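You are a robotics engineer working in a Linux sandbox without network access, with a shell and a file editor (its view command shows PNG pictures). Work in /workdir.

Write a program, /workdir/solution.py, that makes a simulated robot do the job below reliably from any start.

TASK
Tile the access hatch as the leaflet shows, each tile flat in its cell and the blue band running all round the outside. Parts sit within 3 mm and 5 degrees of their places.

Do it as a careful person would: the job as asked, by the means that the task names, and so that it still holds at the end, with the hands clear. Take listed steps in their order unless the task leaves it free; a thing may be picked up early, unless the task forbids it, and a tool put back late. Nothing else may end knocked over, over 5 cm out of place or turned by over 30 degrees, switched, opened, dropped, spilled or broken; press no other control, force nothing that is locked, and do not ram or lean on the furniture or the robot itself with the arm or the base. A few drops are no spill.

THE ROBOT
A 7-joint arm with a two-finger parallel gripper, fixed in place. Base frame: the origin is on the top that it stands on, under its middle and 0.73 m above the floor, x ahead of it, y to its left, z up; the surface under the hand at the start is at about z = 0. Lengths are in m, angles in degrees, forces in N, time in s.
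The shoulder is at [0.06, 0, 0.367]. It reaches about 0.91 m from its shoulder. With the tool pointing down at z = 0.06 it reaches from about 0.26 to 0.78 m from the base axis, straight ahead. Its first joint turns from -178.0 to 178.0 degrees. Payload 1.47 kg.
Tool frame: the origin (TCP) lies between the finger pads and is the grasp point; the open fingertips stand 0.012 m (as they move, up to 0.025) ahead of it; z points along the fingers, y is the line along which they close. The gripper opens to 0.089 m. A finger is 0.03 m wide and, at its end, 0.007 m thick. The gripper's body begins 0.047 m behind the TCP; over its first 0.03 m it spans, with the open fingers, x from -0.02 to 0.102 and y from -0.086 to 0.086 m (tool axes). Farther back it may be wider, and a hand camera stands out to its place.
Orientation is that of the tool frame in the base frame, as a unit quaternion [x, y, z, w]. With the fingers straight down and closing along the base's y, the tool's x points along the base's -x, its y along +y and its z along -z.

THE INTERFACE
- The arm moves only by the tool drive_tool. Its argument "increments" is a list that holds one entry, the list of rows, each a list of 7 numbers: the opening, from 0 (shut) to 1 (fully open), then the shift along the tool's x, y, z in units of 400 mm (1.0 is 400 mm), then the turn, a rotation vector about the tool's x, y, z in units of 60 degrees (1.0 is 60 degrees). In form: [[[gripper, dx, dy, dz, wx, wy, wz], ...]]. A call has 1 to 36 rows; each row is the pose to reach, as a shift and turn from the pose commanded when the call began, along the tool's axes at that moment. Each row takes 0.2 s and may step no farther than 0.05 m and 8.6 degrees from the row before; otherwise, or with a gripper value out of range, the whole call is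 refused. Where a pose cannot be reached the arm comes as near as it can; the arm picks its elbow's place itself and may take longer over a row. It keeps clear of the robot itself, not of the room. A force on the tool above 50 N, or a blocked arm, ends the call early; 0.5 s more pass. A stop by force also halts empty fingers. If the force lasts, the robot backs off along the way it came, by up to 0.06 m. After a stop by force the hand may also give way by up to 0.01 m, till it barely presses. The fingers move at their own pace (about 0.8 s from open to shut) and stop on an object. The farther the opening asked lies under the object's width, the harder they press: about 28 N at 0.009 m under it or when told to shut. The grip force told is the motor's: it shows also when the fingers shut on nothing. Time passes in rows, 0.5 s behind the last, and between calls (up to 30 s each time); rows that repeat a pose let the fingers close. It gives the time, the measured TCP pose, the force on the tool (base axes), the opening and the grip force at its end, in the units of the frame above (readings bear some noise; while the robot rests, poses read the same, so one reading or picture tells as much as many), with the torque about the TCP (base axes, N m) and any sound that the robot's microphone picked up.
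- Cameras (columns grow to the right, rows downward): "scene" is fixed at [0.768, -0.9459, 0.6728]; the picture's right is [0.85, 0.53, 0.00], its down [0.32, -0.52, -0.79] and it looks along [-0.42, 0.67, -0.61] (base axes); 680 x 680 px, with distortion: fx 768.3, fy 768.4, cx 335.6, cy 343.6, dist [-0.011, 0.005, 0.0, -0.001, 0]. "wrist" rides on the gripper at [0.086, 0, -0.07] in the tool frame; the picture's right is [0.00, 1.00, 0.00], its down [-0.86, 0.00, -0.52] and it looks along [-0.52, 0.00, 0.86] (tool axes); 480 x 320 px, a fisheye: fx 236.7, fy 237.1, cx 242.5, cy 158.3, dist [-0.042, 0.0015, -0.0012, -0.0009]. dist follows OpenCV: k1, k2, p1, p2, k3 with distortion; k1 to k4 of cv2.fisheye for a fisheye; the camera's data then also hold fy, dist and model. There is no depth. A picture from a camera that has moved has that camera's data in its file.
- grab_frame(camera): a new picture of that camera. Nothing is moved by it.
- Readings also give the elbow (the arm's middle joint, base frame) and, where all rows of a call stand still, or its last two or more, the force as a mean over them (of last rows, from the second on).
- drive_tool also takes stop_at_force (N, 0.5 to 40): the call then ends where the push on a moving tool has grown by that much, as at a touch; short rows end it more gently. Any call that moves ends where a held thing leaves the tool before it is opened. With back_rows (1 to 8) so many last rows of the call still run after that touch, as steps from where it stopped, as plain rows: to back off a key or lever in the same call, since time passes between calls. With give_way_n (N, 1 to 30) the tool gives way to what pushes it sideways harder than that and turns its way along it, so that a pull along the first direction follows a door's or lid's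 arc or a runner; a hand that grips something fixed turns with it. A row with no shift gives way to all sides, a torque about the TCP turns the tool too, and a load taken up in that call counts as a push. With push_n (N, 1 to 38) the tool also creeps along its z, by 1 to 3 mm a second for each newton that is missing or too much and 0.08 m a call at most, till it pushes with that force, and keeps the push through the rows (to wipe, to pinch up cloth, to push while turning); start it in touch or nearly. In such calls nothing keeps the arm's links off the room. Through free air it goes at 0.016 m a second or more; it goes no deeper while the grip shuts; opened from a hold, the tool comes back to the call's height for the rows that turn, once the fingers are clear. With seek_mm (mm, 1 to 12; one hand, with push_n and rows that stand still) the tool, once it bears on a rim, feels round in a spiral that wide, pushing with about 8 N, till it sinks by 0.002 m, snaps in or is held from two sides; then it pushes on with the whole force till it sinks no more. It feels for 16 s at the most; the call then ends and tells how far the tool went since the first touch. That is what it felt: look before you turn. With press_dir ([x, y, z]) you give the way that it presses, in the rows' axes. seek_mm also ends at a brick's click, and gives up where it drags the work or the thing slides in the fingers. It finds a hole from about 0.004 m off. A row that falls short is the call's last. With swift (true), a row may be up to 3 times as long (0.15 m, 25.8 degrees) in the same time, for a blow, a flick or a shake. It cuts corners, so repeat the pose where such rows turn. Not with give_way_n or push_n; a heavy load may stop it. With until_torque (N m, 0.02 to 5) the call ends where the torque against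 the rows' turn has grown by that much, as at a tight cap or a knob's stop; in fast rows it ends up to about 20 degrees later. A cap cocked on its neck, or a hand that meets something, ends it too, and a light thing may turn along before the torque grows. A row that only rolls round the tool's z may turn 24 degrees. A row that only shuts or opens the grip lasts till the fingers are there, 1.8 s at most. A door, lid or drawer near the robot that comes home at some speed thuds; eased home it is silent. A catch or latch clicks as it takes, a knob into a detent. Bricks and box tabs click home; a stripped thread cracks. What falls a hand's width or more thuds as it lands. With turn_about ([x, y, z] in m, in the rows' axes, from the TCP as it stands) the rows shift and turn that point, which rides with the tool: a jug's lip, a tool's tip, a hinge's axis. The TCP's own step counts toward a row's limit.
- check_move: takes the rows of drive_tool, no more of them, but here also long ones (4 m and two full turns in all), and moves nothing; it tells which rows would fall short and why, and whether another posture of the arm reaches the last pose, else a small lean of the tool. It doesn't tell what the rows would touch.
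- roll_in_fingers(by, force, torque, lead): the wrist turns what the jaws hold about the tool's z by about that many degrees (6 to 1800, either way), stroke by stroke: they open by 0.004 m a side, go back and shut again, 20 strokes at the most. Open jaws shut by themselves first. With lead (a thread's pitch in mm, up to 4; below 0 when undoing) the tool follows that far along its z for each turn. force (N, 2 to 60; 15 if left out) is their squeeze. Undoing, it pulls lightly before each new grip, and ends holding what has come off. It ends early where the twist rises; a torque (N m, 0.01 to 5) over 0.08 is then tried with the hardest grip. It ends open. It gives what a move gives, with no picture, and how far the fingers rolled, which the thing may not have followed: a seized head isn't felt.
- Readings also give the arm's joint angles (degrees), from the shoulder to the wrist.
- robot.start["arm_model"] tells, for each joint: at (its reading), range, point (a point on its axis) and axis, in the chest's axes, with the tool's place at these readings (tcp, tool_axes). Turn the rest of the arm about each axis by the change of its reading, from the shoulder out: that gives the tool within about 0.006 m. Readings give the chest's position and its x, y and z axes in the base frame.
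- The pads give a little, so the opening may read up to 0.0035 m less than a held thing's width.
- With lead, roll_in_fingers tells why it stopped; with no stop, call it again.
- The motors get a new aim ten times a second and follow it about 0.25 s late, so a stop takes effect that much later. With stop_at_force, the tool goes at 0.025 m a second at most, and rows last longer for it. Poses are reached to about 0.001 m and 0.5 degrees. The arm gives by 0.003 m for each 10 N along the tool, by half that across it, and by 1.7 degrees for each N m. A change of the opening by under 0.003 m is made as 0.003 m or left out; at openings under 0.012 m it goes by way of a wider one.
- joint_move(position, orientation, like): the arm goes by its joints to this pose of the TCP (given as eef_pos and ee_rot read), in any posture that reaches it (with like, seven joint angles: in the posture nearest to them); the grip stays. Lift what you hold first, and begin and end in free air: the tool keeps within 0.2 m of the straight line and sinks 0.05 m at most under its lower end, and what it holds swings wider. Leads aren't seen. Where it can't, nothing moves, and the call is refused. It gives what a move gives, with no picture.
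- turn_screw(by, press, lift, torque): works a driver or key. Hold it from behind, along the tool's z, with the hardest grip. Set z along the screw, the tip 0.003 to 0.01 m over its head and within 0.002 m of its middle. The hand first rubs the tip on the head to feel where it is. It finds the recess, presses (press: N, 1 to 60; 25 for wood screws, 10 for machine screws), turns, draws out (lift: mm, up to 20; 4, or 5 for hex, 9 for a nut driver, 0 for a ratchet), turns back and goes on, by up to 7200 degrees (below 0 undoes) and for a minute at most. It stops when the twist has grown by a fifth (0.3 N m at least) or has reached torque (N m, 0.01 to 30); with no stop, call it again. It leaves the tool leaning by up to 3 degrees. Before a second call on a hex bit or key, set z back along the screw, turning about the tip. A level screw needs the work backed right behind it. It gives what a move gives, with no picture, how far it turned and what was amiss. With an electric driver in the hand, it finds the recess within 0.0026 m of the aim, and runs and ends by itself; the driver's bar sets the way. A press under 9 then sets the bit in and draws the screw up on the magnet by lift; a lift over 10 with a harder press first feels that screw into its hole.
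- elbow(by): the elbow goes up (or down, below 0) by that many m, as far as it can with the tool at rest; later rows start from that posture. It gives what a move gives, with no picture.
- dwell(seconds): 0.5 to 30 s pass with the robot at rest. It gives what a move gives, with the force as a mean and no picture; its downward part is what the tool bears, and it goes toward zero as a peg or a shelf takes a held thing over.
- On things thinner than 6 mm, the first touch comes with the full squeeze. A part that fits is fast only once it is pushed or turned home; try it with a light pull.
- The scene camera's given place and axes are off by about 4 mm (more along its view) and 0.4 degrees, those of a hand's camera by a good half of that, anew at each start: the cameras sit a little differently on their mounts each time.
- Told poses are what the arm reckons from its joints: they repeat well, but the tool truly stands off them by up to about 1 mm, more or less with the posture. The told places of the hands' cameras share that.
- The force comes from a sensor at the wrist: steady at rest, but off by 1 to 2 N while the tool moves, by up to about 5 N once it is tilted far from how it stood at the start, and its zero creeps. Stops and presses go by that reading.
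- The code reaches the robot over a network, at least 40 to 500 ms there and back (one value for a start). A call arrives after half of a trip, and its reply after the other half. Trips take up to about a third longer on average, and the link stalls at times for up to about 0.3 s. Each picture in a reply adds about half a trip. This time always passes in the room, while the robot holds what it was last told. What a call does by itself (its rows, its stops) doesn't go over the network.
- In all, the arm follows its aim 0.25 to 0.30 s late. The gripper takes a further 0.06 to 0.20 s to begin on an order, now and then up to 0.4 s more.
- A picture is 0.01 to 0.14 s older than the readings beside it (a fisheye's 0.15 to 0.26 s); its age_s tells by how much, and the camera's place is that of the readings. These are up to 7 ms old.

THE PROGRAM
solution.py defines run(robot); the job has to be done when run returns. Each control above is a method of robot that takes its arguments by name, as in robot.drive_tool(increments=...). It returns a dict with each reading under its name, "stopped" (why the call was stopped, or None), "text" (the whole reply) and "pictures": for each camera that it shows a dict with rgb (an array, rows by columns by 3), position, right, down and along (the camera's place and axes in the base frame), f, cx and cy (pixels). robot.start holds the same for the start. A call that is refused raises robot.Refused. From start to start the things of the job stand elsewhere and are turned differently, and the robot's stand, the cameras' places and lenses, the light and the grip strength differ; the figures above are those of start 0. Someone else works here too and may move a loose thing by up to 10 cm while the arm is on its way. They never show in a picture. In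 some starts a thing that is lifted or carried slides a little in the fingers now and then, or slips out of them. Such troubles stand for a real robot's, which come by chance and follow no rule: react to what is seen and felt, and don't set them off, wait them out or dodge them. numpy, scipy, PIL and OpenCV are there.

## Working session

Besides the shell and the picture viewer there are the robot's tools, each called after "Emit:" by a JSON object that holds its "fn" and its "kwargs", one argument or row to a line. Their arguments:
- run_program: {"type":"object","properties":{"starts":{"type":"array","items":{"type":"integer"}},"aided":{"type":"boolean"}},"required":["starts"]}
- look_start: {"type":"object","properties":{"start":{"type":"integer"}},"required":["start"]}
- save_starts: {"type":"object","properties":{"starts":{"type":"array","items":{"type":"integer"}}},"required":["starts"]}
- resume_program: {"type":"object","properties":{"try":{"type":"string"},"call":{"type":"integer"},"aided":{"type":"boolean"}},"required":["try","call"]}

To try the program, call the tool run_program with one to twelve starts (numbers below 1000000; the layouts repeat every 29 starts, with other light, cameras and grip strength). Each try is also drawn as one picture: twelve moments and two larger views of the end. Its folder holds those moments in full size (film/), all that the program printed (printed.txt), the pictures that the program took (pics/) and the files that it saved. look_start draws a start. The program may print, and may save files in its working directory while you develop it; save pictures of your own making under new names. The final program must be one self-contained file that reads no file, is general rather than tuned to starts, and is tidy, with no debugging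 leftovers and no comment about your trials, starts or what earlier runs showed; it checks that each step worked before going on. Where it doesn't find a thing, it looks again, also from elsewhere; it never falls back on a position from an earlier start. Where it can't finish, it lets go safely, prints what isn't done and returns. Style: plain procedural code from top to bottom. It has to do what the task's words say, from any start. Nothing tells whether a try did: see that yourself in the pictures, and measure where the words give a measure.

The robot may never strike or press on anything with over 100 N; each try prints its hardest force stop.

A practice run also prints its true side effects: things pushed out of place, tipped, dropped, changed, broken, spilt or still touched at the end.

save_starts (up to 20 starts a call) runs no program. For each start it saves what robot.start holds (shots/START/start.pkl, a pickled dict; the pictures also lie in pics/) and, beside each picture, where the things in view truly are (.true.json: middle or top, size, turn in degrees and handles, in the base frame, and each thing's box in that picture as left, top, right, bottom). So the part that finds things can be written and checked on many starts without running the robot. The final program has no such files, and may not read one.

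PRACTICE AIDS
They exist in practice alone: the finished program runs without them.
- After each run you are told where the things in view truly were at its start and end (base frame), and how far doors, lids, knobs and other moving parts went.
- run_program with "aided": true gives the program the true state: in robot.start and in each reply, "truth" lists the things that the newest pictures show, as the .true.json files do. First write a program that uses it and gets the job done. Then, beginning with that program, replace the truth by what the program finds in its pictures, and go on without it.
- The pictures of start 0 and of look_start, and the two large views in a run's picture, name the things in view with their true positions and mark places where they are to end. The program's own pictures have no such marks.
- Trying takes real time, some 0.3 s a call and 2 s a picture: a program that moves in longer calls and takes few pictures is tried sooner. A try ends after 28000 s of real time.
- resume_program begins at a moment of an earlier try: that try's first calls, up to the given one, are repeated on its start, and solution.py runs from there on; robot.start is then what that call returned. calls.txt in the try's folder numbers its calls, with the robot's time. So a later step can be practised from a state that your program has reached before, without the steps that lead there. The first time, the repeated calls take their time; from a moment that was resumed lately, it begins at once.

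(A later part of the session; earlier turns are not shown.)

```bash
cd /workdir/runs/010_start2; grep "tips in\|creep\|lay \|take \|examine\|STOPPED" log.txt | cut -c1-150 | awk '{n=substr($0,2,4)+0} (n<=400)'
```

```text
[  24   50.4] creep    False err [-0.34  0.49  7.74] [-0.19  0.17  0.06] F [-0.2, -0.5, 0.1] 
[  29   59.4] examine corner (-84.7 -160.1 -1.0 | 91.0 t0.0) exact True 
[  31   64.0] creep    True err [0.07 0.27 0.55] [-0.26  0.02 -0.25] F [-0.2, -0.1, 0.0] 
[  33   67.2] take True corner turn 0 lean 0 depth 5.0 w 52.1 F 28.0 q [-49.1, 15.1, 5.5, 152.2, -7.5, 12.7, -82.2] 
[  36   71.3] line_up tips in tile (-0.5 0.5 -4.5 | 0.2 t0.6) 
[  38   75.4] creep    True err [-0.1  -0.24  0.69] [ 0.13 -0.17 -0.25] F [-0.2, 0.1, -0.5] 
[  39   78.6] creep    False err [ 0.   -0.24  3.89] [-0.02 -0.23 -0.15] F [0.2, -0.2, -0.6] 
[  43   83.1] examine corner (-110.6 55.4 0.0 | 0.1 t0.0) exact True off [-0.2   0.25] 
[  43   83.1] lay True (-2, 1, 'corner', 0) SEATED
[  46   86.9] examine corner (214.8 -105.0 -1.0 | -92.0 t0.0) exact True 
[  48   91.3] creep    True err [-0.13  0.13 -0.05] [-0.06  0.15  0.02] F [0.4, -0.4, -0.3] 
[  50   94.7] take True corner turn 90 lean 0 depth 5.0 w 52.1 F 28.0 q [-31.8, 56.8, -9.9, 74.7, 10.9, 49.5, 2.6] 
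[  53   97.4] line_up tips in tile (-0.9 -0.0 -4.6 | 90.2 t0.4) 
[  55  101.5] creep    True err [-0.61  0.27 -0.12] [-0.1  -0.24  0.03] F [0.1, -0.3, -0.5] 
[  56  104.9] creep    False err [-0.21 -0.13  4.38] [-0.1  -0.24  0.03] F [0.4, -0.4, 0.2] 
[  60  109.1] examine corner (111.2 55.6 0.0 | -90.0 t0.0) exact True off [0.81 0.43] 
[  60  109.1] lay True (2, 1, 'corner', -90) SEATED
[  63  112.8] examine border (-215.4 -20.5 -1.0 | 0.0 t0.0) exact True 
[  65  117.2] creep    True err [0.23 0.62 0.05] [0.04 0.11 0.04] F [0.3, -0.3, 0.0] 
[  67  120.4] take True border turn 0 lean 0 depth 5.0 w 52.1 F 28.4 q [2.9, 6.7, -9.4, 167.5, 11.0, 6.2, 27.6] 
[  70  123.3] line_up tips in tile (-0.3 0.6 -4.8 | 0.2 t0.8) 
[  72  127.4] creep    True err [-0.3   0.7   0.47] [ 0.02 -0.09 -0.1 ] F [0.2, 0.0, -0.7] 
[  73  130.8] creep    False err [-0.4   0.4   4.47] [ 0.02 -0.09 -0.1 ] F [-0.1, 0.1, 0.1] 
[  77  135.0] examine border (-0.1 55.8 0.0 | 0.1 t0.0) exact True off [-0.11  0.57] 
[  77  135.0] lay True (0, 1, 'border', 0) SEATED
[  80  139.3] examine border (-299.8 -20.4 -1.0 | 89.8 t0.0) exact True 
[  82  143.7] creep    True err [0.88 0.88 0.05] [-0.34 -0.39 -0.32] F [0.4, 0.0, 0.2] 
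[  84  146.9]   STOPPED stopped in row 6: the held thing left the tool; the commanded pose is now the measured one
[  84  146.9] take RAISED Mishap('a tile slipped out')
[  95  168.4] examine star (84.7 -160.3 -1.0 | -2.5 t0.0) exact True 
[  95  168.4] take False star turn 0 lean 0 depth 5.0 w 66.1 F 0.1 q [-22.6, 36.0, -20.1, 116.0, 22.5, 31.2, -10.9] 
[  98  172.7] examine border (-296.2 -19.6 -1.0 | 88.9 t0.0) exact True 
[ 100  177.0] creep    True err [-0.74 -0.04  0.45] [ 0.34 -0.23  0.33] F [0.1, -0.3, 0.3] 
[ 102  180.2] take True border turn 0 lean 0 depth 5.0 w 52.1 F 27.6 q [-6.2, -0.2, 16.0, 178.8, 20.7, 1.2, -55.0] 
[ 105  184.1] line_up tips in tile (-1.6 0.5 -4.5 | 0.2 t0.3) 
[ 107  188.2] creep    True err [-0.41  0.39 -0.2 ] [ 0.35  0.   -0.01] F [-0.1, 0.0, -0.6] 
[ 108  191.5] creep    False err [-0.41  0.19  3.9 ] [ 0.35  0.   -0.01] F [-0.1, -0.2, 0.4] 
[ 112  195.7] examine border (-55.8 55.4 0.0 | 0.0 t0.0) exact True off [-0.6   0.16] 
[ 112  195.7] lay True (-1, 1, 'border', 0) SEATED
[ 115  199.8] examine border (-300.7 64.6 -1.0 | -87.2 t0.0) exact True 
[ 117  204.3] creep    True err [0.25 0.24 0.05] [0.16 0.2  0.14] F [0.0, -0.1, 0.0] 
[ 119  207.8] take True border turn 0 lean 0 depth 5.0 w 52.1 F 27.8 q [50.5, 8.9, -26.9, 165.1, 30.5, 8.2, 125.7] 
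[ 121  210.4]   STOPPED stopped in row 11: the held thing left the tool; the commanded pose is now the measured one
[ 121  210.4] lay RAISED Mishap('the arm was stopped on its way')
[ 132  232.1] examine border (-84.6 56.1 9.9 | -35.9 t0.3) exact False off [25.78  0.88] 
[ 134  236.5] creep    True err [ 0.15 -0.26  0.53] [ 0.32 -0.36  0.09] F [-0.1, -0.1, 0.3] 
[ 136  239.7] take True border turn 0 lean 0 depth 5.0 w 52.1 F 27.6 q [-4.9, 21.1, -6.0, 138.4, 8.5, 20.3, 62.6] 
[ 140  248.1] creep    False err [ 0.55 -0.05  8.82] [ 0.25  0.06 -0.04] F [-0.4, -0.4, 0.2] 
[ 144  252.3] examine border (-214.8 -20.4 -1.0 | -0.1 t0.0) exact True 
[ 147  254.2] examine border (-214.8 -20.6 -1.0 | 0.2 t0.0) exact True 
[ 149  258.5] creep    True err [ 0.22  0.24 -0.05] [ 0.27 -0.24 -0.11] F [0.4, -0.1, 0.6] 
[ 151  261.8] take True border turn 0 lean 0 depth 5.0 w 52.1 F 28.3 q [-11.6, 6.6, 2.2, 167.6, 4.3, 5.7, 31.3] 
[ 154  265.0] line_up tips in tile (-0.2 0.7 -5.0 | 0.3 t0.3) 
[ 156  269.3] creep    True err [ 0.42 -0.43  0.21] [ 0.34 -0.15 -0.17] F [0.1, 0.0, -0.1] 
[ 157  272.6] creep    False err [ 0.32 -0.53  3.91] [ 0.45 -0.2  -0.17] F [0.3, 0.0, 0.4] 
[ 161  276.9] examine border (55.5 55.9 0.0 | 0.2 t0.0) exact True off [0.31 0.68] 
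[ 161  276.9] lay True (1, 1, 'border', 0) SEATED
[ 164  279.9] examine border (-0.5 -160.2 -1.0 | 179.1 t0.0) exact True 
[ 166  284.4] creep    True err [ 0.36 -0.42 -0.65] [ 0.04  0.11 -0.11] F [0.1, -0.1, -0.4] 
[ 168  287.6] take True border turn 180 lean 0 depth 5.0 w 52.1 F 28.2 q [-37.7, 24.9, -4.4, 134.6, 5.2, 20.8, -0.6] 
[ 171  291.5] line_up tips in tile (-1.1 0.5 -5.8 | -179.8 t0.3) 
[ 173  295.6] creep    True err [ 0.17 -0.13 -0.26] [ 0.32 -0.36 -0.18] F [0.2, -0.1, -0.8] 
[ 174  298.7] creep    False err [ 0.27 -0.63  4.54] [ 0.32 -0.36 -0.18] F [0.1, 0.0, 0.1] 
[ 178  302.9] examine border (-110.2 -0.1 0.0 | 90.0 t0.0) exact True off [ 0.24 -0.09] 
[ 178  302.9] lay True (-2, 0, 'border', 90) SEATED
[ 181  306.6] examine border (214.0 65.9 -1.0 | -178.0 t0.0) exact True 
[ 183  311.1] creep    True err [ 0.42 -0.44 -0.15] [ 0.2  -0.16  0.08] F [0.4, 0.2, -0.1] 
[ 185  314.0]   STOPPED stopped in row 6: the held thing left the tool; the commanded pose is now the measured one
[ 185  314.0] take RAISED Mishap('a tile slipped out')
[ 196  338.8] examine star (85.6 -160.3 0.5 | -2.5 t0.6) exact False 
[ 198  343.2] creep    True err [ 0.21 -0.17 -0.37] [-0.04  0.02 -0.04] F [0.2, -0.1, -0.3] 
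[ 200  346.4] take True star turn 0 lean 0 depth 5.0 w 52.1 F 27.8 q [-46.3, 34.7, 3.0, 115.9, -3.4, 28.9, 6.8] 
[ 204  354.0] creep    False err [ 0.25 -0.38 10.82] [ 0.14 -0.06 -0.06] F [0.3, -0.2, -0.3] 
[ 208  358.4] examine star (-1.1 -160.6 -1.0 | -0.1 t0.0) exact True 
[ 211  361.9] examine border (213.9 65.0 -1.0 | -178.2 t0.0) exact True 
[ 211  361.9] take False border turn 180 lean 0 depth 5.0 w 66.1 F 0.0 q [-26.8, 67.2, 4.2, 54.2, -4.3, 59.6, 20.3] 
[ 214  366.1] examine border (213.8 65.7 -1.0 | -178.2 t0.0) exact True 
[ 216  370.5] creep    True err [ 0.19  0.21 -0.05] [-0.06 -0.15  0.24] F [0.4, 0.2, -0.3] 
[ 218  373.7] take True border turn 90 lean 0 depth 3.0 w 52.1 F 27.4 q [-18.2, 66.5, -12.0, 56.2, 12.9, 58.1, 103.2] 
[ 220  375.6]   STOPPED stopped in row 7: the held thing left the tool; the commanded pose is now the measured one
[ 220  375.6] lay RAISED Mishap('the arm was stopped on its way')
[ 231  399.7] examine border (-300.4 -106.0 -1.0 | -91.5 t0.0) exact True 
[ 233  404.1] creep    True err [-0.29 -0.23  0.64] [0.39 0.07 0.24] F [0.3, 0.4, -0.2] 
[ 235  407.3] take True border turn 90 lean -12 depth 5.0 w 52.1 F 27.9 q [-25.3, -5.3, 8.0, 179.7, 22.5, 17.3, 6.8] 
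[ 239  415.1] creep    False err [-0.11 -0.19  9.3 ] [ 0.15 -0.01 -0.02] F [0.3, 0.4, -0.4] 
[ 243  419.6] examine border (-300.2 -21.4 -1.0 | -89.9 t0.0) exact True 
[ 246  424.0] examine border (-299.7 -21.4 -1.0 | -89.9 t0.0) exact True 
[ 248  428.4] creep    True err [-0.43 -0.38  0.05] [-0.06 -0.15  0.12] F [0.6, 0.1, 0.4] 
[ 250  431.6] take True border turn 180 lean 0 depth 5.0 w 52.1 F 27.9 q [-0.5, -0.3, 6.8, 179.7, 8.2, 0.5, -47.0] 
[ 253  435.5] line_up tips in tile (0.5 -0.9 -4.5 | -179.9 t0.3) 
[ 255  439.6] creep    True err [ 0.25  0.03 -0.41] [0.27 0.09 0.12] F [0.5, -0.5, -0.6] 
[ 256  443.0] creep    False err [ 0.35 -0.07  3.79] [0.27 0.09 0.12] F [0.3, 0.1, 0.4] 
[ 260  447.2] examine border (111.0 0.3 0.0 | -90.1 t0.0) exact True off [0.58 0.33] 
[ 260  447.2] lay True (2, 0, 'border', -90) SEATED
[ 263  451.5] examine star (-1.2 -160.6 -1.0 | -0.1 t0.0) exact True 
[ 265  455.8] creep    True err [ 0.25 -0.   -0.05] [-0.04 -0.11  0.  ] F [-0.1, -0.3, -0.6] 
[ 267  459.0] take True star turn 0 lean 0 depth 5.0 w 52.1 F 28.2 q [-21.8, 25.9, -18.4, 134.5, 21.4, 22.2, -13.1] 
[ 270  463.1] line_up tips in tile (1.6 0.7 -4.5 | 0.1 t0.1) 
[ 272  467.3] creep    True err [ 0.03 -0.27  0.56] [-0.04  0.03  0.04] F [0.4, 0.2, -0.7] 
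[ 273  471.5] creep    False err [ 0.03 -0.17  2.06] [-0.04  0.03  0.04] F [0.5, 0.1, 0.3] 
[ 277  475.8] examine star (0.3 0.0 0.0 | 90.0 t0.0) exact True off [0.33 0.  ] 
[ 277  475.8] lay True (0, 0, 'star', 0) SEATED
[ 280  480.1] examine flower (-215.4 -105.6 -1.0 | 179.9 t0.0) exact True 
[ 282  484.6] creep    True err [-0.29 -0.47  0.35] [-0.19 -0.17  0.01] F [0.4, -0.2, -0.4] 
[ 284  487.8] take True flower turn 180 lean 0 depth 3.0 w 52.1 F 28.0 q [0.9, 1.6, -24.2, 175.0, 12.0, 3.4, 9.8] 
[ 287  490.5] line_up tips in tile (-0.5 -0.8 -2.3 | -179.7 t0.3) 
[ 289  494.6] creep    True err [ 0.   -0.26 -0.02] [0.32 0.14 0.16] F [0.6, 0.1, -0.4] 
[ 290  497.1] creep    False err [-0.2   0.04  5.58] [0.32 0.14 0.16] F [0.3, -0.2, -0.2] 
[ 294  501.1] examine flower (-55.2 0.0 0.0 | -179.0 t0.0) exact True off [0.03 0.03] 
[ 294  501.1] lay True (-1, 0, 'flower', 0) SEATED
[ 297  504.4] examine flower (214.3 -20.0 -1.0 | 177.9 t0.0) exact True 
[ 299  508.8] creep    True err [ 0.09  0.11 -0.55] [ 0.05  0.11 -0.07] F [0.9, 0.0, 0.4] 
[ 301  512.0] take True flower turn 180 lean 0 depth 3.0 w 52.1 F 28.1 q [-20.6, 61.0, -17.2, 68.2, 18.8, 53.5, 6.7] 
[ 303  513.8]   STOPPED stopped in row 7: the held thing left the tool; the commanded pose is now the measured one
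[ 303  513.8] lay RAISED Mishap('the arm was stopped on its way')
[ 338  591.5] examine flower (118.8 -8.5 7.1 | -3.1 t1.3) exact False off [ 8.37 -8.54] 
[ 340  595.6] creep    True err [0.11 0.97 0.05] [0.09 0.1  0.13] F [0.6, 0.2, 0.1] 
[ 342  598.9] take True flower turn 90 lean 0 depth 5.0 w 52.1 F 27.7 q [-46.9, 45.5, 22.1, 98.0, -25.4, 42.7, -53.3] 
[ 346  608.4] creep    False err [0.22 0.55 6.29] [-0.02  0.05  0.12] F [0.4, 0.1, 0.2] 
[ 350  612.6] examine flower (214.8 -101.6 -1.0 | 0.3 t0.0) exact True 
[ 353  617.0] examine border (299.7 -19.9 -1.0 | -178.3 t0.0) exact True 
[ 355  621.4] creep    True err [-0.02  0.58  0.09] [ 0.22 -0.09  0.18] F [0.6, -0.2, -0.4] 
[ 357  624.6] take True border turn 180 lean 10 depth 4.4 w 52.1 F 28.0 q [-33.5, 73.5, 2.4, 45.3, -4.9, 51.5, 12.9] 
[ 360  628.4] line_up tips in tile (-0.7 -0.9 -4.6 | -179.8 t9.7) 
[ 362  632.3] creep    False err [0.24 0.82 4.48] [-0.    0.23 -0.15] F [0.5, -0.2, 0.7] 
[ 364  633.9] line_up tips in tile (-0.8 -0.9 -4.6 | -179.8 t9.8) 
[ 366  637.8] creep    False err [0.35 0.32 4.16] [0.1  0.25 0.05] F [0.1, -0.4, 0.2] 
[ 368  639.4] line_up tips in tile (-0.8 -0.8 -4.5 | -179.7 t9.8) 
[ 370  643.1] creep    False err [0.12 0.52 3.8 ] [ 0.11  0.22 -0.06] F [0.5, -0.8, 0.6] 
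[ 371  644.8] lay False (2, 0, 'border', -90) NOT SEATED
[ 375  654.9] creep    False err [-0.52  0.22  9.04] [-0.07  0.14  0.11] F [0.5, -0.4, -0.3] 
[ 379  659.3] examine border (0.3 -160.0 -1.0 | -179.7 t0.0) exact True 
[ 382  661.3] examine border (0.1 -160.3 -1.0 | -179.8 t0.0) exact True 
[ 384  666.0] creep    True err [-0.03  0.22  0.25] [0.19 0.17 0.24] F [0.6, 0.0, -0.2] 
[ 386  669.2] take True border turn 180 lean 0 depth 5.0 w 52.1 F 27.5 q [-42.6, 24.4, -0.1, 134.7, 0.2, 21.2, 1.8] 
[ 389  673.1] line_up tips in tile (-0.4 -0.8 -4.2 | -179.7 t0.4) 
[ 391  676.8] creep    False err [-0.35  0.08  4.16] [ 0.29  0.25 -0.01] F [0.4, 0.6, 0.2] 
[ 393  678.4] line_up tips in tile (-0.8 -0.8 -4.4 | -179.7 t0.4) 
[ 395  682.3] creep    False err [-0.07 -0.01  4.13] [ 0.22  0.26 -0.03] F [-0.1, -0.1, 0.3] 
[ 397  683.9] line_up tips in tile (-0.7 -0.9 -4.5 | -179.8 t0.5) 
[ 399  687.8] creep    False err [0.15 0.26 4.35] [0.28 0.14 0.02] F [0.7, -0.1, -0.1] 
[ 400  689.4] lay False (2, 0, 'border', -90) NOT SEATED
```

View /workdir/runs/010_start2/film.png

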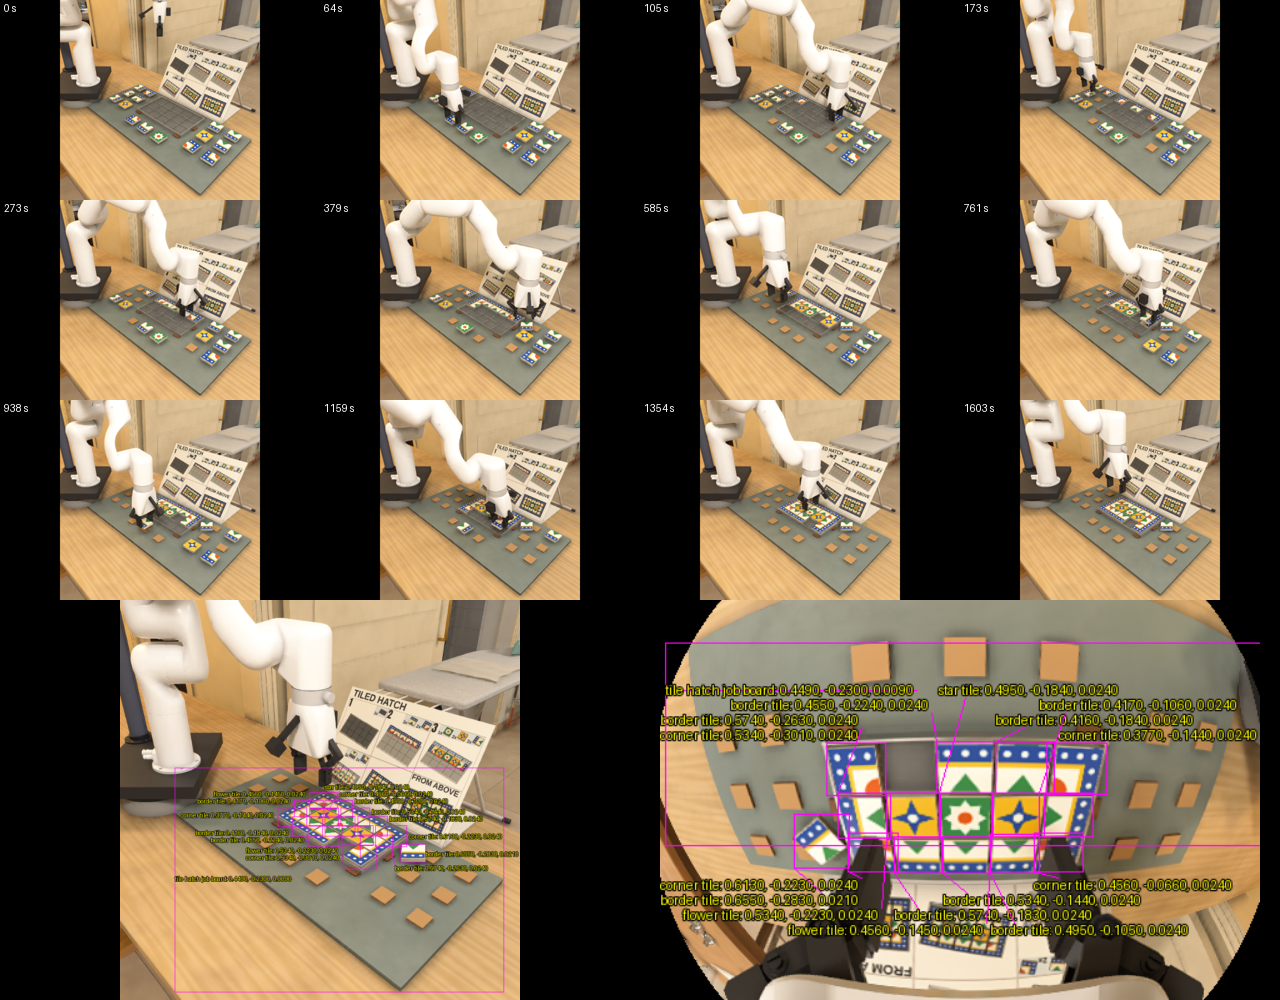

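```bash
cd /workdir; ls; ls dev runs; wc -l dev/p*.py; cat dev/p1_head.py; cat dev/p2_vision.py
```

```text
dev
pics
runs
shots
solution.py
start0
dev:
base0.py
base1.py
build.sh
cal1.py
devlog.py
e1.py
e2.py
e3.py
e4.py
e5.py
ed.py
geo0.py
kin0.py
mount3.npy
o1.txt
o2.txt
p1_head.py
p2_vision.py
p3_arm.py
p3_tmp.py
p4_kit.py
p5_job.py
prof1.py
rect0.py
sol.py
stat0.pkl
stat20.pkl
summ.py
t_det.py
t_stat.py
v1.py
vis.py

runs:
003_start3
004_start3
005_start3
006_start0
006_start1
006_start3
007_start3
008_start3
009_start3
010_start0
010_start1
010_start2
  125 dev/p1_head.py
  305 dev/p2_vision.py
  154 dev/p3_arm.py
    3 dev/p3_tmp.py
  264 dev/p4_kit.py
  245 dev/p5_job.py
   28 dev/prof1.py
 1124 total
"""Tile the access hatch row by row, as its leaflet shows.

The hand camera finds the hatch and the tiles by fitting their edges.  Each tile is pinched by
the top of its sides, measured against the hatch while it hangs over its cell, lowered between
the ribs and then looked at again.  Poses are 4 x 4 matrices in the base frame.  A tile's origin
is the middle of its face; the hatch's is the middle of the finished face, with y to the leaflet.
"""
from types import SimpleNamespace

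import cv2
import numpy as np
from scipy.optimize import least_squares
from scipy.spatial.transform import Rotation

MM = 0.001

# The kit.  Depths are under the finished face of the hatch.
TILE, THICK, PITCH = 52 * MM, 10 * MM, 55.2 * MM
RIM_X, RIM_Y, RIM_WIDTH = 140.2 * MM, 85.0 * MM, 3.2 * MM
RIM_DEPTH, RIB_DEPTH, BOARD_DEPTH = 4 * MM, 6 * MM, 17 * MM
REST, REST_HEIGHT = 36 * MM, 6 * MM
FACE_HEIGHT = 29 * MM
ON_REST, ON_BOARD = THICK + REST_HEIGHT - BOARD_DEPTH, THICK - BOARD_DEPTH
LEAFLET_FOOT, LEAFLET_SLOPE, LEAFLET_HALF = 0.125, 0.56, 0.215

# The leaflet's steps: (column, row, kind, turn).  Unturned, the blue band runs along a border
# tile's +y side and along a corner tile's +y and -x sides.  In each row every other tile goes
# first, while there is room for the fingers beside it.
PATTERN = [
    (-2, 1, "corner", 0), (2, 1, "corner", -90), (0, 1, "border", 0),
    (-1, 1, "border", 0), (1, 1, "border", 0),
    (-2, 0, "border", 90), (2, 0, "border", -90), (0, 0, "star", 0),
    (-1, 0, "flower", 0), (1, 0, "flower", 0),
    (-2, -1, "corner", 90), (2, -1, "corner", 180), (0, -1, "border", 180),
    (-1, -1, "border", 180), (1, -1, "border", 180),
]
ALIKE_TURNS = {"border": [0], "corner": [0], "star": [0, 90, 180, 270], "flower": [0, 90, 180, 270]}
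KINDS = [kind for _, _, kind, _ in PATTERN]

# The robot.
SHOULDER = np.array([0.06, 0.0, 0.367])
WRIST_BACK, WRIST_ASIDE, WRIST_RANGE = 0.247, 0.076, (0.128, 0.641)
FULL_OPENING, FINGER_WIDTH, FINGER_THICK = 88.9 * MM, 30 * MM, 7 * MM
MAX_TWIST = 150
DOWN = np.diag([1.0, -1.0, -1.0, 1.0])

# How it works: openings, how far down a tile's sides the fingertips reach, and heights.
GAPE, RELEASE, SQUEEZE = 66 * MM, 58 * MM, 40 * MM
DEEP, SHALLOW, MAX_DROP = 5 * MM, 2.5 * MM, 3 * MM
LEANS = (0, 10, 20, -12, -24)
TOUCH = 3.5
HIGH, CARRY_GAP = 0.38, 16 * MM

# Where the hand stands to look, as (x, y, z, yaw) in the hatch's frame.
SURVEY_STANDS = [(x, y, 0.18, yaw) for x, y, yaw in [
    (0, 0, 90), (0, -0.09, -90), (0.17, 0, 90), (-0.17, 0, 90), (0.17, -0.09, -90), (-0.17, -0.09, -90),
    (0.22, -0.03, 0), (0.03, -0.03, 0), (-0.14, -0.03, 0), (-0.05, -0.03, 180), (0, -0.19, -90)]]
CLOSE_STANDS = [(0, 0, 0.1, 90), (0.06, -0.05, 0.1, 0), (0, -0.09, 0.1, -90), (-0.06, -0.05, 0.1, 180)]


class Stuck(Exception):
    """The job cannot go on."""


class Mishap(Exception):
    """Things are not as they were thought to be: the hand has to look round again."""


# ---------------------------------------------------------------- poses

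def pose(x=0.0, y=0.0, z=0.0, yaw=0.0, pitch=0.0):
    result = np.eye(4)
    result[:3, :3] = Rotation.from_euler("ZY", [yaw, pitch], degrees=True).as_matrix()
    result[:3, 3] = x, y, z
    return result


def nudged(frame, step):
    """The frame shifted by step[:3] and turned about its origin by the rotation vector step[3:]."""
    result = frame.copy()
    result[:3, :3] = cv2.Rodrigues(np.array(step[3:], float))[0] @ frame[:3, :3]
    result[:3, 3] += step[:3]
    return result


def raised(frame, height):
    return pose(z=height) @ frame


def levelled(frame, height):
    return pose(*frame[:2, 3], height, heading(frame))


def relative(frame, other):
    return np.linalg.inv(frame) @ other


def carry(frame, points):
    return points @ frame[:3, :3].T + frame[:3, 3]


def heading(frame):
    return np.degrees(np.arctan2(frame[1, 0], frame[0, 0]))


def tilt(frame):
    return np.degrees(np.arccos(min(1.0, abs(frame[2, 2]))))


def wrapped(angle, period=360):
    return (angle + period / 2) % period - period / 2


def apart(frame, other):
    return np.linalg.norm(frame[:2, 3] - other[:2, 3])


def turn_between(frame, other):
    return Rotation.from_matrix(frame[:3, :3].T @ other[:3, :3]).as_rotvec(degrees=True)


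def lattice(xs, ys, zs):
    return np.stack(np.meshgrid(xs, ys, zs), -1).reshape(-1, 3).astype(float)


# ---------------------------------------------------------------- what the things look like

WHITE, BLUE, YELLOW = (240, 235, 215), (45, 75, 155), (245, 190, 45)
GREEN, RED = (50, 135, 65), (230, 85, 35)


def box(right, top, left=-30.0):
    return np.array([[left, -30.0], [right, -30.0], [right, top], [left, top]])


def star(points, outer, inner, x=0.0, y=0.0):
    angles = np.arange(2 * points) * np.pi / points
    radii = np.tile([outer, inner], points)
    return np.c_[x + radii * np.cos(angles), y + radii * np.sin(angles)]


def disc(x, y, radius):
    return star(16, radius, radius, x, y)


# Each glaze as coloured outlines in mm, painted one over the other.
GLAZES = {
    "border": [(BLUE, box(30, 30)), (YELLOW, box(30, 7.22)), (WHITE, box(30, 2.16)),
               (GREEN, np.array([[-14.86, -25.1], [14.86, -25.1], [0, -5.17]]))]
    + [(WHITE, disc(x, 16.07, 3.7)) for x in (-16.67, 0, 16.67)],
    "corner": [(BLUE, box(30, 30)), (YELLOW, box(30, 7.22, -7.22)), (WHITE, box(30, 2.16, -2.16)),
               (RED, disc(25.1, -25.1, 17.1))]
    + [(WHITE, disc(x, 16.07, 3.7)) for x in (-16.07, 0, 16.63)]
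    + [(WHITE, disc(-16.07, y, 3.7)) for y in (-16.63, 0)],
    "star": [(GREEN, box(30, 30)), (WHITE, star(8, 22.58, 15.3)), (RED, disc(0, 0, 7.5))],
    "flower": [(YELLOW, box(30, 30)), (BLUE, star(4, 23.19, 8.55)), (WHITE, disc(0, 0, 5.77))],
}


def outline_points(corners, step):
    """Points along a closed outline, and its outward normals there."""
    points, normals = [], []
    for a, b in zip(corners, np.roll(corners, -1, 0)):
        length = np.linalg.norm(b - a)
        count = max(1, int(length / step))
        points += [a + (b - a) * (k + 0.5) / count for k in range(count)]
        normals += [np.array([b[1] - a[1], a[0] - b[0]]) / length] * count
    return np.array(points), np.array(normals)


def tile_model(glaze):
    """A tile's edges with the change of colour across each, and a small picture of its face."""
    face = np.zeros((600, 600, 3), np.uint8)
    for colour, corners in glaze:
        cv2.fillPoly(face, [np.round(corners * 160 + 4792).astype(np.int32)], colour, shift=4)
    face = face.astype(np.float32)
    points, normals = map(np.vstack, zip(*(outline_points(c, 1.2) for _, c in glaze[1:])))

    def colour_at(offset):
        column, row = np.clip((points + offset * normals + 30) * 10, 0, 599).astype(int).T
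        return face[row, column]

    change = colour_at(0.3) - colour_at(-0.3)
    keep = (np.abs(points).max(1) < 23) & change.any(1)
    keep &= (colour_at(0.3) == colour_at(2)).all(1) & (colour_at(-0.3) == colour_at(-2)).all(1)
    return SimpleNamespace(
        points=np.pad(points[keep] * MM, ((0, 0), (0, 1))),
        normals=np.pad(normals[keep], ((0, 0), (0, 1))),
        change=change[keep] / np.linalg.norm(change[keep], axis=1, keepdims=True),
        width=np.zeros(keep.sum()),
        face=cv2.resize(face[60:540, 60:540], (24, 24), interpolation=cv2.INTER_AREA))


def rim_model():
    """The middle line of the hatch's bright rim."""
    corners = np.array([[-1, -1], [1, -1], [1, 1], [-1, 1]]) * [RIM_X, RIM_Y]
    points, normals = outline_points(corners, 2 * MM)
    keep = (np.abs(points) < [RIM_X - 6 * MM, RIM_Y - 6 * MM]).any(1)
    return SimpleNamespace(
        points=np.c_[points[keep], np.full(keep.sum(), -RIM_DEPTH)],
        normals=np.pad(normals[keep], ((0, 0), (0, 1))),
        change=np.full((keep.sum(), 3), 3 ** -0.5), width=np.full(keep.sum(), RIM_WIDTH))


MODELS = {kind: tile_model(glaze) for kind, glaze in GLAZES.items()}
RIM = rim_model()
TILE_BODY = lattice(np.linspace(-0.5, 0.5, 5) * TILE, np.linspace(-0.5, 0.5, 5) * TILE, [-THICK, 0])


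# ---------------------------------------------------------------- pictures

def make_view(picture, mount=np.zeros(6)):
    view = SimpleNamespace(**picture)
    view.image = np.asarray(view.rgb, np.float32)
    view.clear = np.full(view.image.shape[:2], 255, np.uint8)
    if view.model == "fisheye":
        rows, columns = np.indices(view.clear.shape)
        view.clear[np.hypot(columns - view.cx, rows - view.cy) > 0.96 * view.f] = 0
    set_mount(view, mount)
    return view


def set_mount(view, mount):
    """Place the camera as told, corrected by a shift and a turn in its own axes."""
    left, _, right = np.linalg.svd([view.right, view.down, view.along])
    told = left @ right
    view.origin = view.position + mount[:3] @ told
    view.axes = cv2.Rodrigues(np.array(mount[3:]))[0] @ told


def project(view, points):
    x, y, z = np.moveaxis((points - view.origin) @ view.axes.T, -1, 0)
    k = view.dist
    if view.model == "fisheye":
        radius = np.hypot(x, y) + 1e-12
        angle = np.minimum(np.arctan2(radius, z), 1.5)
        scale = angle * np.polyval([k[3], k[2], k[1], k[0], 1], angle ** 2) / radius
        x, y = x * scale, y * scale
    else:
        x, y = (np.clip(c / np.maximum(z, 1e-6), -1, 1) for c in (x, y))
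        square = x * x + y * y
        scale = np.polyval([k[4], k[1], k[0], 1], square)
        x, y = (x * scale + 2 * k[2] * x * y + k[3] * (square + 2 * x * x),
                y * scale + 2 * k[3] * x * y + k[2] * (square + 2 * y * y))
    return np.stack([view.f * x + view.cx, view.fy * y + view.cy], -1)


def sample(image, pixels, method=cv2.INTER_CUBIC):
    pixels = np.atleast_3d(pixels) if pixels.ndim == 3 else pixels[None]
    return cv2.remap(image, pixels.astype(np.float32), None, method)


def hide(view, clear, body):
    """Strike from the mask what a convex body covers in the picture."""
    hull = cv2.convexHull(np.round(project(view, body)).astype(np.int32))
    cv2.fillConvexPoly(clear, hull, 0)
    cv2.polylines(clear, [hull], True, 0, 3)


def hide_hand(view, tool, opening):
    view.clear[int(view.cy + 0.54 * view.f):] = 0
    tip, half = tip_reach(opening), opening / 2
    across = [-FINGER_WIDTH / 2, FINGER_WIDTH / 2]
    end = lattice(across, [half, half + FINGER_THICK], [tip])
    middle = lattice(across, [half, half + 0.014], [tip - 0.04])
    knuckle = lattice([-0.018, 0.018], [half, 0.075], [-0.06])
    for side in ([1, 1, 1], [1, -1, 1]):
        hide(view, view.clear, carry(tool, np.vstack([end, middle]) * side))
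        hide(view, view.clear, carry(tool, np.vstack([middle, knuckle]) * side))


def top_view(view, frame, half_x, half_y, step=2 * MM):
    """The frame's xy plane as from straight above (rows along y), and where it is in sight."""
    xs, ys = (np.arange(-half + step / 2, half, step) for half in (half_x, half_y))
    pixels = project(view, carry(frame, lattice(xs, ys, [0]))).reshape(len(ys), len(xs), 2)
    return sample(view.image, pixels, cv2.INTER_LINEAR), sample(view.clear, pixels, cv2.INTER_NEAREST) > 0


def turned_view(image, frame, yaw):
    """A square top view turned about its middle, and the pose for each of its pixels."""
    middle = (len(image) - 1) / 2
    matrix = cv2.getRotationMatrix2D((middle, middle), float(yaw), 1.0)

    def pose_at(column, row):
        return frame @ pose(yaw=yaw) @ pose((column - middle) * 2 * MM, (row - middle) * 2 * MM)

    return cv2.warpAffine(image, matrix, image.shape[1::-1]), pose_at


# ---------------------------------------------------------------- fitting edges

def find_edges(view, model, frame, reach):
    """Search the picture across each of the model's edges, up to `reach` from where it should be."""
    points, normals = carry(frame, model.points), model.normals @ frame[:3, :3].T
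    pixels = project(view, points)
    along = project(view, points + 1e-4 * np.cross(frame[:3, 2], normals)) - pixels
    across = along[:, ::-1] * [1, -1] / (np.linalg.norm(along, axis=1, keepdims=True) + 1e-12)
    scale = np.sum((project(view, points + 1e-4 * normals) - pixels) * across, 1) / 1e-4
    across, scale = across * np.sign(scale)[:, None], np.abs(scale)
    span = np.clip(reach * scale, 1.5, 30)[:, None]
    count = int(2 * span.max()) + 5
    steps = np.arange(-count, count + 1) * 0.5

    def slope(shift):
        places = pixels[:, None] + (steps + shift)[..., None] * across[:, None]
        profile = np.einsum("ijk,ik->ij", sample(view.image, places), model.change)
        return cv2.filter2D(profile, -1, np.array([[-0.2, -0.4, -0.4, 0, 0.4, 0.4, 0.2]]))

    half = np.where(model.width > 0, np.maximum(model.width * scale / 2, 1.0), 0)[:, None]
    response = slope(-half)
    if half.any():
        ridge = np.sqrt(np.maximum(response, 0) * np.maximum(-slope(half), 0))
        response = np.where(half > 0, ridge, response)
    liking = np.where(np.abs(steps) <= span, response * (1 - 0.3 * (steps / span) ** 2), -np.inf)
    peak = liking.argmax(1)
    before, best, after = (response[np.arange(len(peak)), peak + k] for k in (-1, 0, 1))
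    between = np.clip((before - after) / (2 * np.minimum(before - 2 * best + after, -1e-6)), -1, 1)
    in_sight = sample(view.clear, pixels, cv2.INTER_NEAREST)[0] > 0
    found = in_sight & (best > 10) & (1.05 * best >= np.maximum(before, after))
    return SimpleNamespace(
        view=view, points=model.points[found], across=across[found], in_sight=in_sight,
        pixels=(pixels + (steps[peak] + 0.5 * between)[:, None] * across)[found],
        weight=np.minimum(best[found] / 40, 1.0))


def misfit(edges, frame):
    return np.sum((project(edges.view, carry(frame, edges.points)) - edges.pixels) * edges.across, 1)


def spread(shift, height, turn, lean):
    """How far a guessed pose may be off, given in mm and degrees."""
    return np.r_[np.array([shift, shift, height]) * MM, np.radians([lean, lean, turn])]


def fit(view, model, guess, doubt):
    """The pose near the guess at which the model's edges match the picture, and how well they do."""
    step = np.zeros(6)
    reach = max(1.5 * doubt[0], 2 * MM)
    for share in (1.0, 0.7, 0.4, 0.2, 0.1):
        edges = find_edges(view, model, nudged(guess, step), max(share * reach, MM))
        if len(edges.points) < 15:
            return SimpleNamespace(frame=guess, edges=edges, match=0.0, seen=0.0)
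        for _ in range(3):
            error = misfit(edges, nudged(guess, step))
            slopes = np.stack([misfit(edges, nudged(guess, step + d)) - error for d in np.eye(6) * 1e-5], 1) / 1e-5
            weight = 2 * edges.weight / (1 + (error / max(0.3, 1.5 * np.median(np.abs(error)))) ** 2)
            normal = slopes.T @ (slopes * weight[:, None]) + np.diag(doubt ** -2.0)
            step = step - np.linalg.solve(normal, slopes.T @ (weight * error) + step / doubt ** 2)
    frame = nudged(guess, step)
    match = np.sum(np.abs(misfit(edges, frame)) < 0.7) / edges.in_sight.sum()
    return SimpleNamespace(frame=frame, edges=edges, match=match, seen=edges.in_sight.mean())


def likeness(view, kind, frame):
    """The correlation between a tile's glaze and what the picture shows at its place."""
    shown, in_sight = top_view(view, frame, 24 * MM, 24 * MM)
    if in_sight.mean() < 0.4:
        return 0.0
    a, b = (face[in_sight] - face[in_sight].mean(0) for face in (shown, MODELS[kind].face))
    return np.sum(a * b) / (np.linalg.norm(a) * np.linalg.norm(b) + 1e-6)


def fit_tile(view, kind, guess, doubt):
    """The fit of a tile near the guess, or None where the picture doesn't bear it out."""
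    found = fit(view, MODELS[kind], guess, doubt)
    found.kind, found.likeness = kind, likeness(view, kind, found.frame)
    found.distance = np.linalg.norm(found.frame[:3, 3] - view.origin)
    return found if found.seen > 0.55 and found.match > 0.6 and found.likeness > 0.6 else None


# ---------------------------------------------------------------- searching

def search_hatch(view, middle, half):
    """Likely poses of the hatch, best first: a thin bright line along all four sides of its rim."""
    image, in_sight = top_view(view, raised(middle, -RIM_DEPTH), half, half)
    grey = np.log(image.mean(2) + 10)
    grey[~in_sight] = grey.max()
    size_x, size_y = round(RIM_X / 2 / MM), round(RIM_Y / 2 / MM)
    candidates = []
    for yaw in np.arange(0, 180, 1.5):
        turned, pose_at = turned_view(grey, middle, yaw)
        sides = []
        for axis, offset, run in ((0, size_y, (2 * size_x - 9, 1)), (1, size_x, (1, 2 * size_y - 9))):
            flank = np.maximum(np.roll(turned, 3, axis), np.roll(turned, -3, axis))
            line = np.clip((turned - flank) / 0.15, 0, 1)
            line = cv2.blur(cv2.dilate(line, np.ones((3, 3))), run)
            sides += [np.roll(line, offset, axis), np.roll(line, -offset, axis)]
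        _, score, _, where = cv2.minMaxLoc(sum(sides) / 4)
        candidates.append((score, pose_at(*where)))
    frames = []
    for score, frame in sorted(candidates, key=lambda c: -c[0]):
        alike = sum(apart(frame, f) < 0.03 and abs(wrapped(heading(frame) - heading(f), 180)) < 10 for f in frames)
        if score > 0.3 and alike < 2:
            frames.append(frame)
    return frames[:8]


def spot_hatch(view, middle, half):
    """The pose of the hatch, but for a half turn, or None if the picture doesn't show it."""
    fits = [fit(view, RIM, guess, spread(4, 3, 2, 0.3)) for guess in search_hatch(view, middle, half)]
    fits = [found for found in fits if found.match > 0.8 and found.seen > 0.6]
    return levelled(max(fits, key=lambda found: found.match * found.seen).frame, FACE_HEIGHT) if fits else None


def search_tiles(view, middle, half):
    """All tiles that the picture shows within `half` of the middle."""
    image, in_sight = top_view(view, middle, half, half)
    image[~in_sight] = np.median(image[in_sight], 0) if in_sight.any() else 0
    candidates = []
    for yaw in range(0, 90, 10):
        turned, pose_at = turned_view(image, middle, yaw)
        varied = cv2.blur(np.abs(turned - cv2.blur(turned, (9, 9))).sum(2), (24, 24))[12:-11, 12:-11] > 20
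        for kind, model in MODELS.items():
            for quarter in range(4 // len(ALIKE_TURNS[kind])):
                face = np.ascontiguousarray(np.rot90(model.face, -quarter))
                score = cv2.matchTemplate(turned, face, cv2.TM_CCOEFF_NORMED) * varied
                peaks = (score > 0.55) & (score == cv2.dilate(score, np.ones((15, 15))))
                candidates += [(score[row, column], kind, pose_at(column + 11.5, row + 11.5) @ pose(yaw=90 * quarter))
                               for row, column in np.argwhere(peaks)]
    tiles, tried = [], []
    for _, kind, guess in sorted(candidates, key=lambda c: -c[0]):
        if any(apart(guess, t.frame) < 0.036 for t in tiles) or sum(apart(guess, g) < 0.02 for g in tried) > 2:
            continue
        tried.append(guess)
        found = fit_tile(view, kind, guess, spread(4, 5, 5, 4))
        if found and min(found.likeness, found.match) > 0.76 and -0.014 < found.frame[2, 3] - middle[2, 3] < 0.025:
            tiles.append(found)
    return tiles
```

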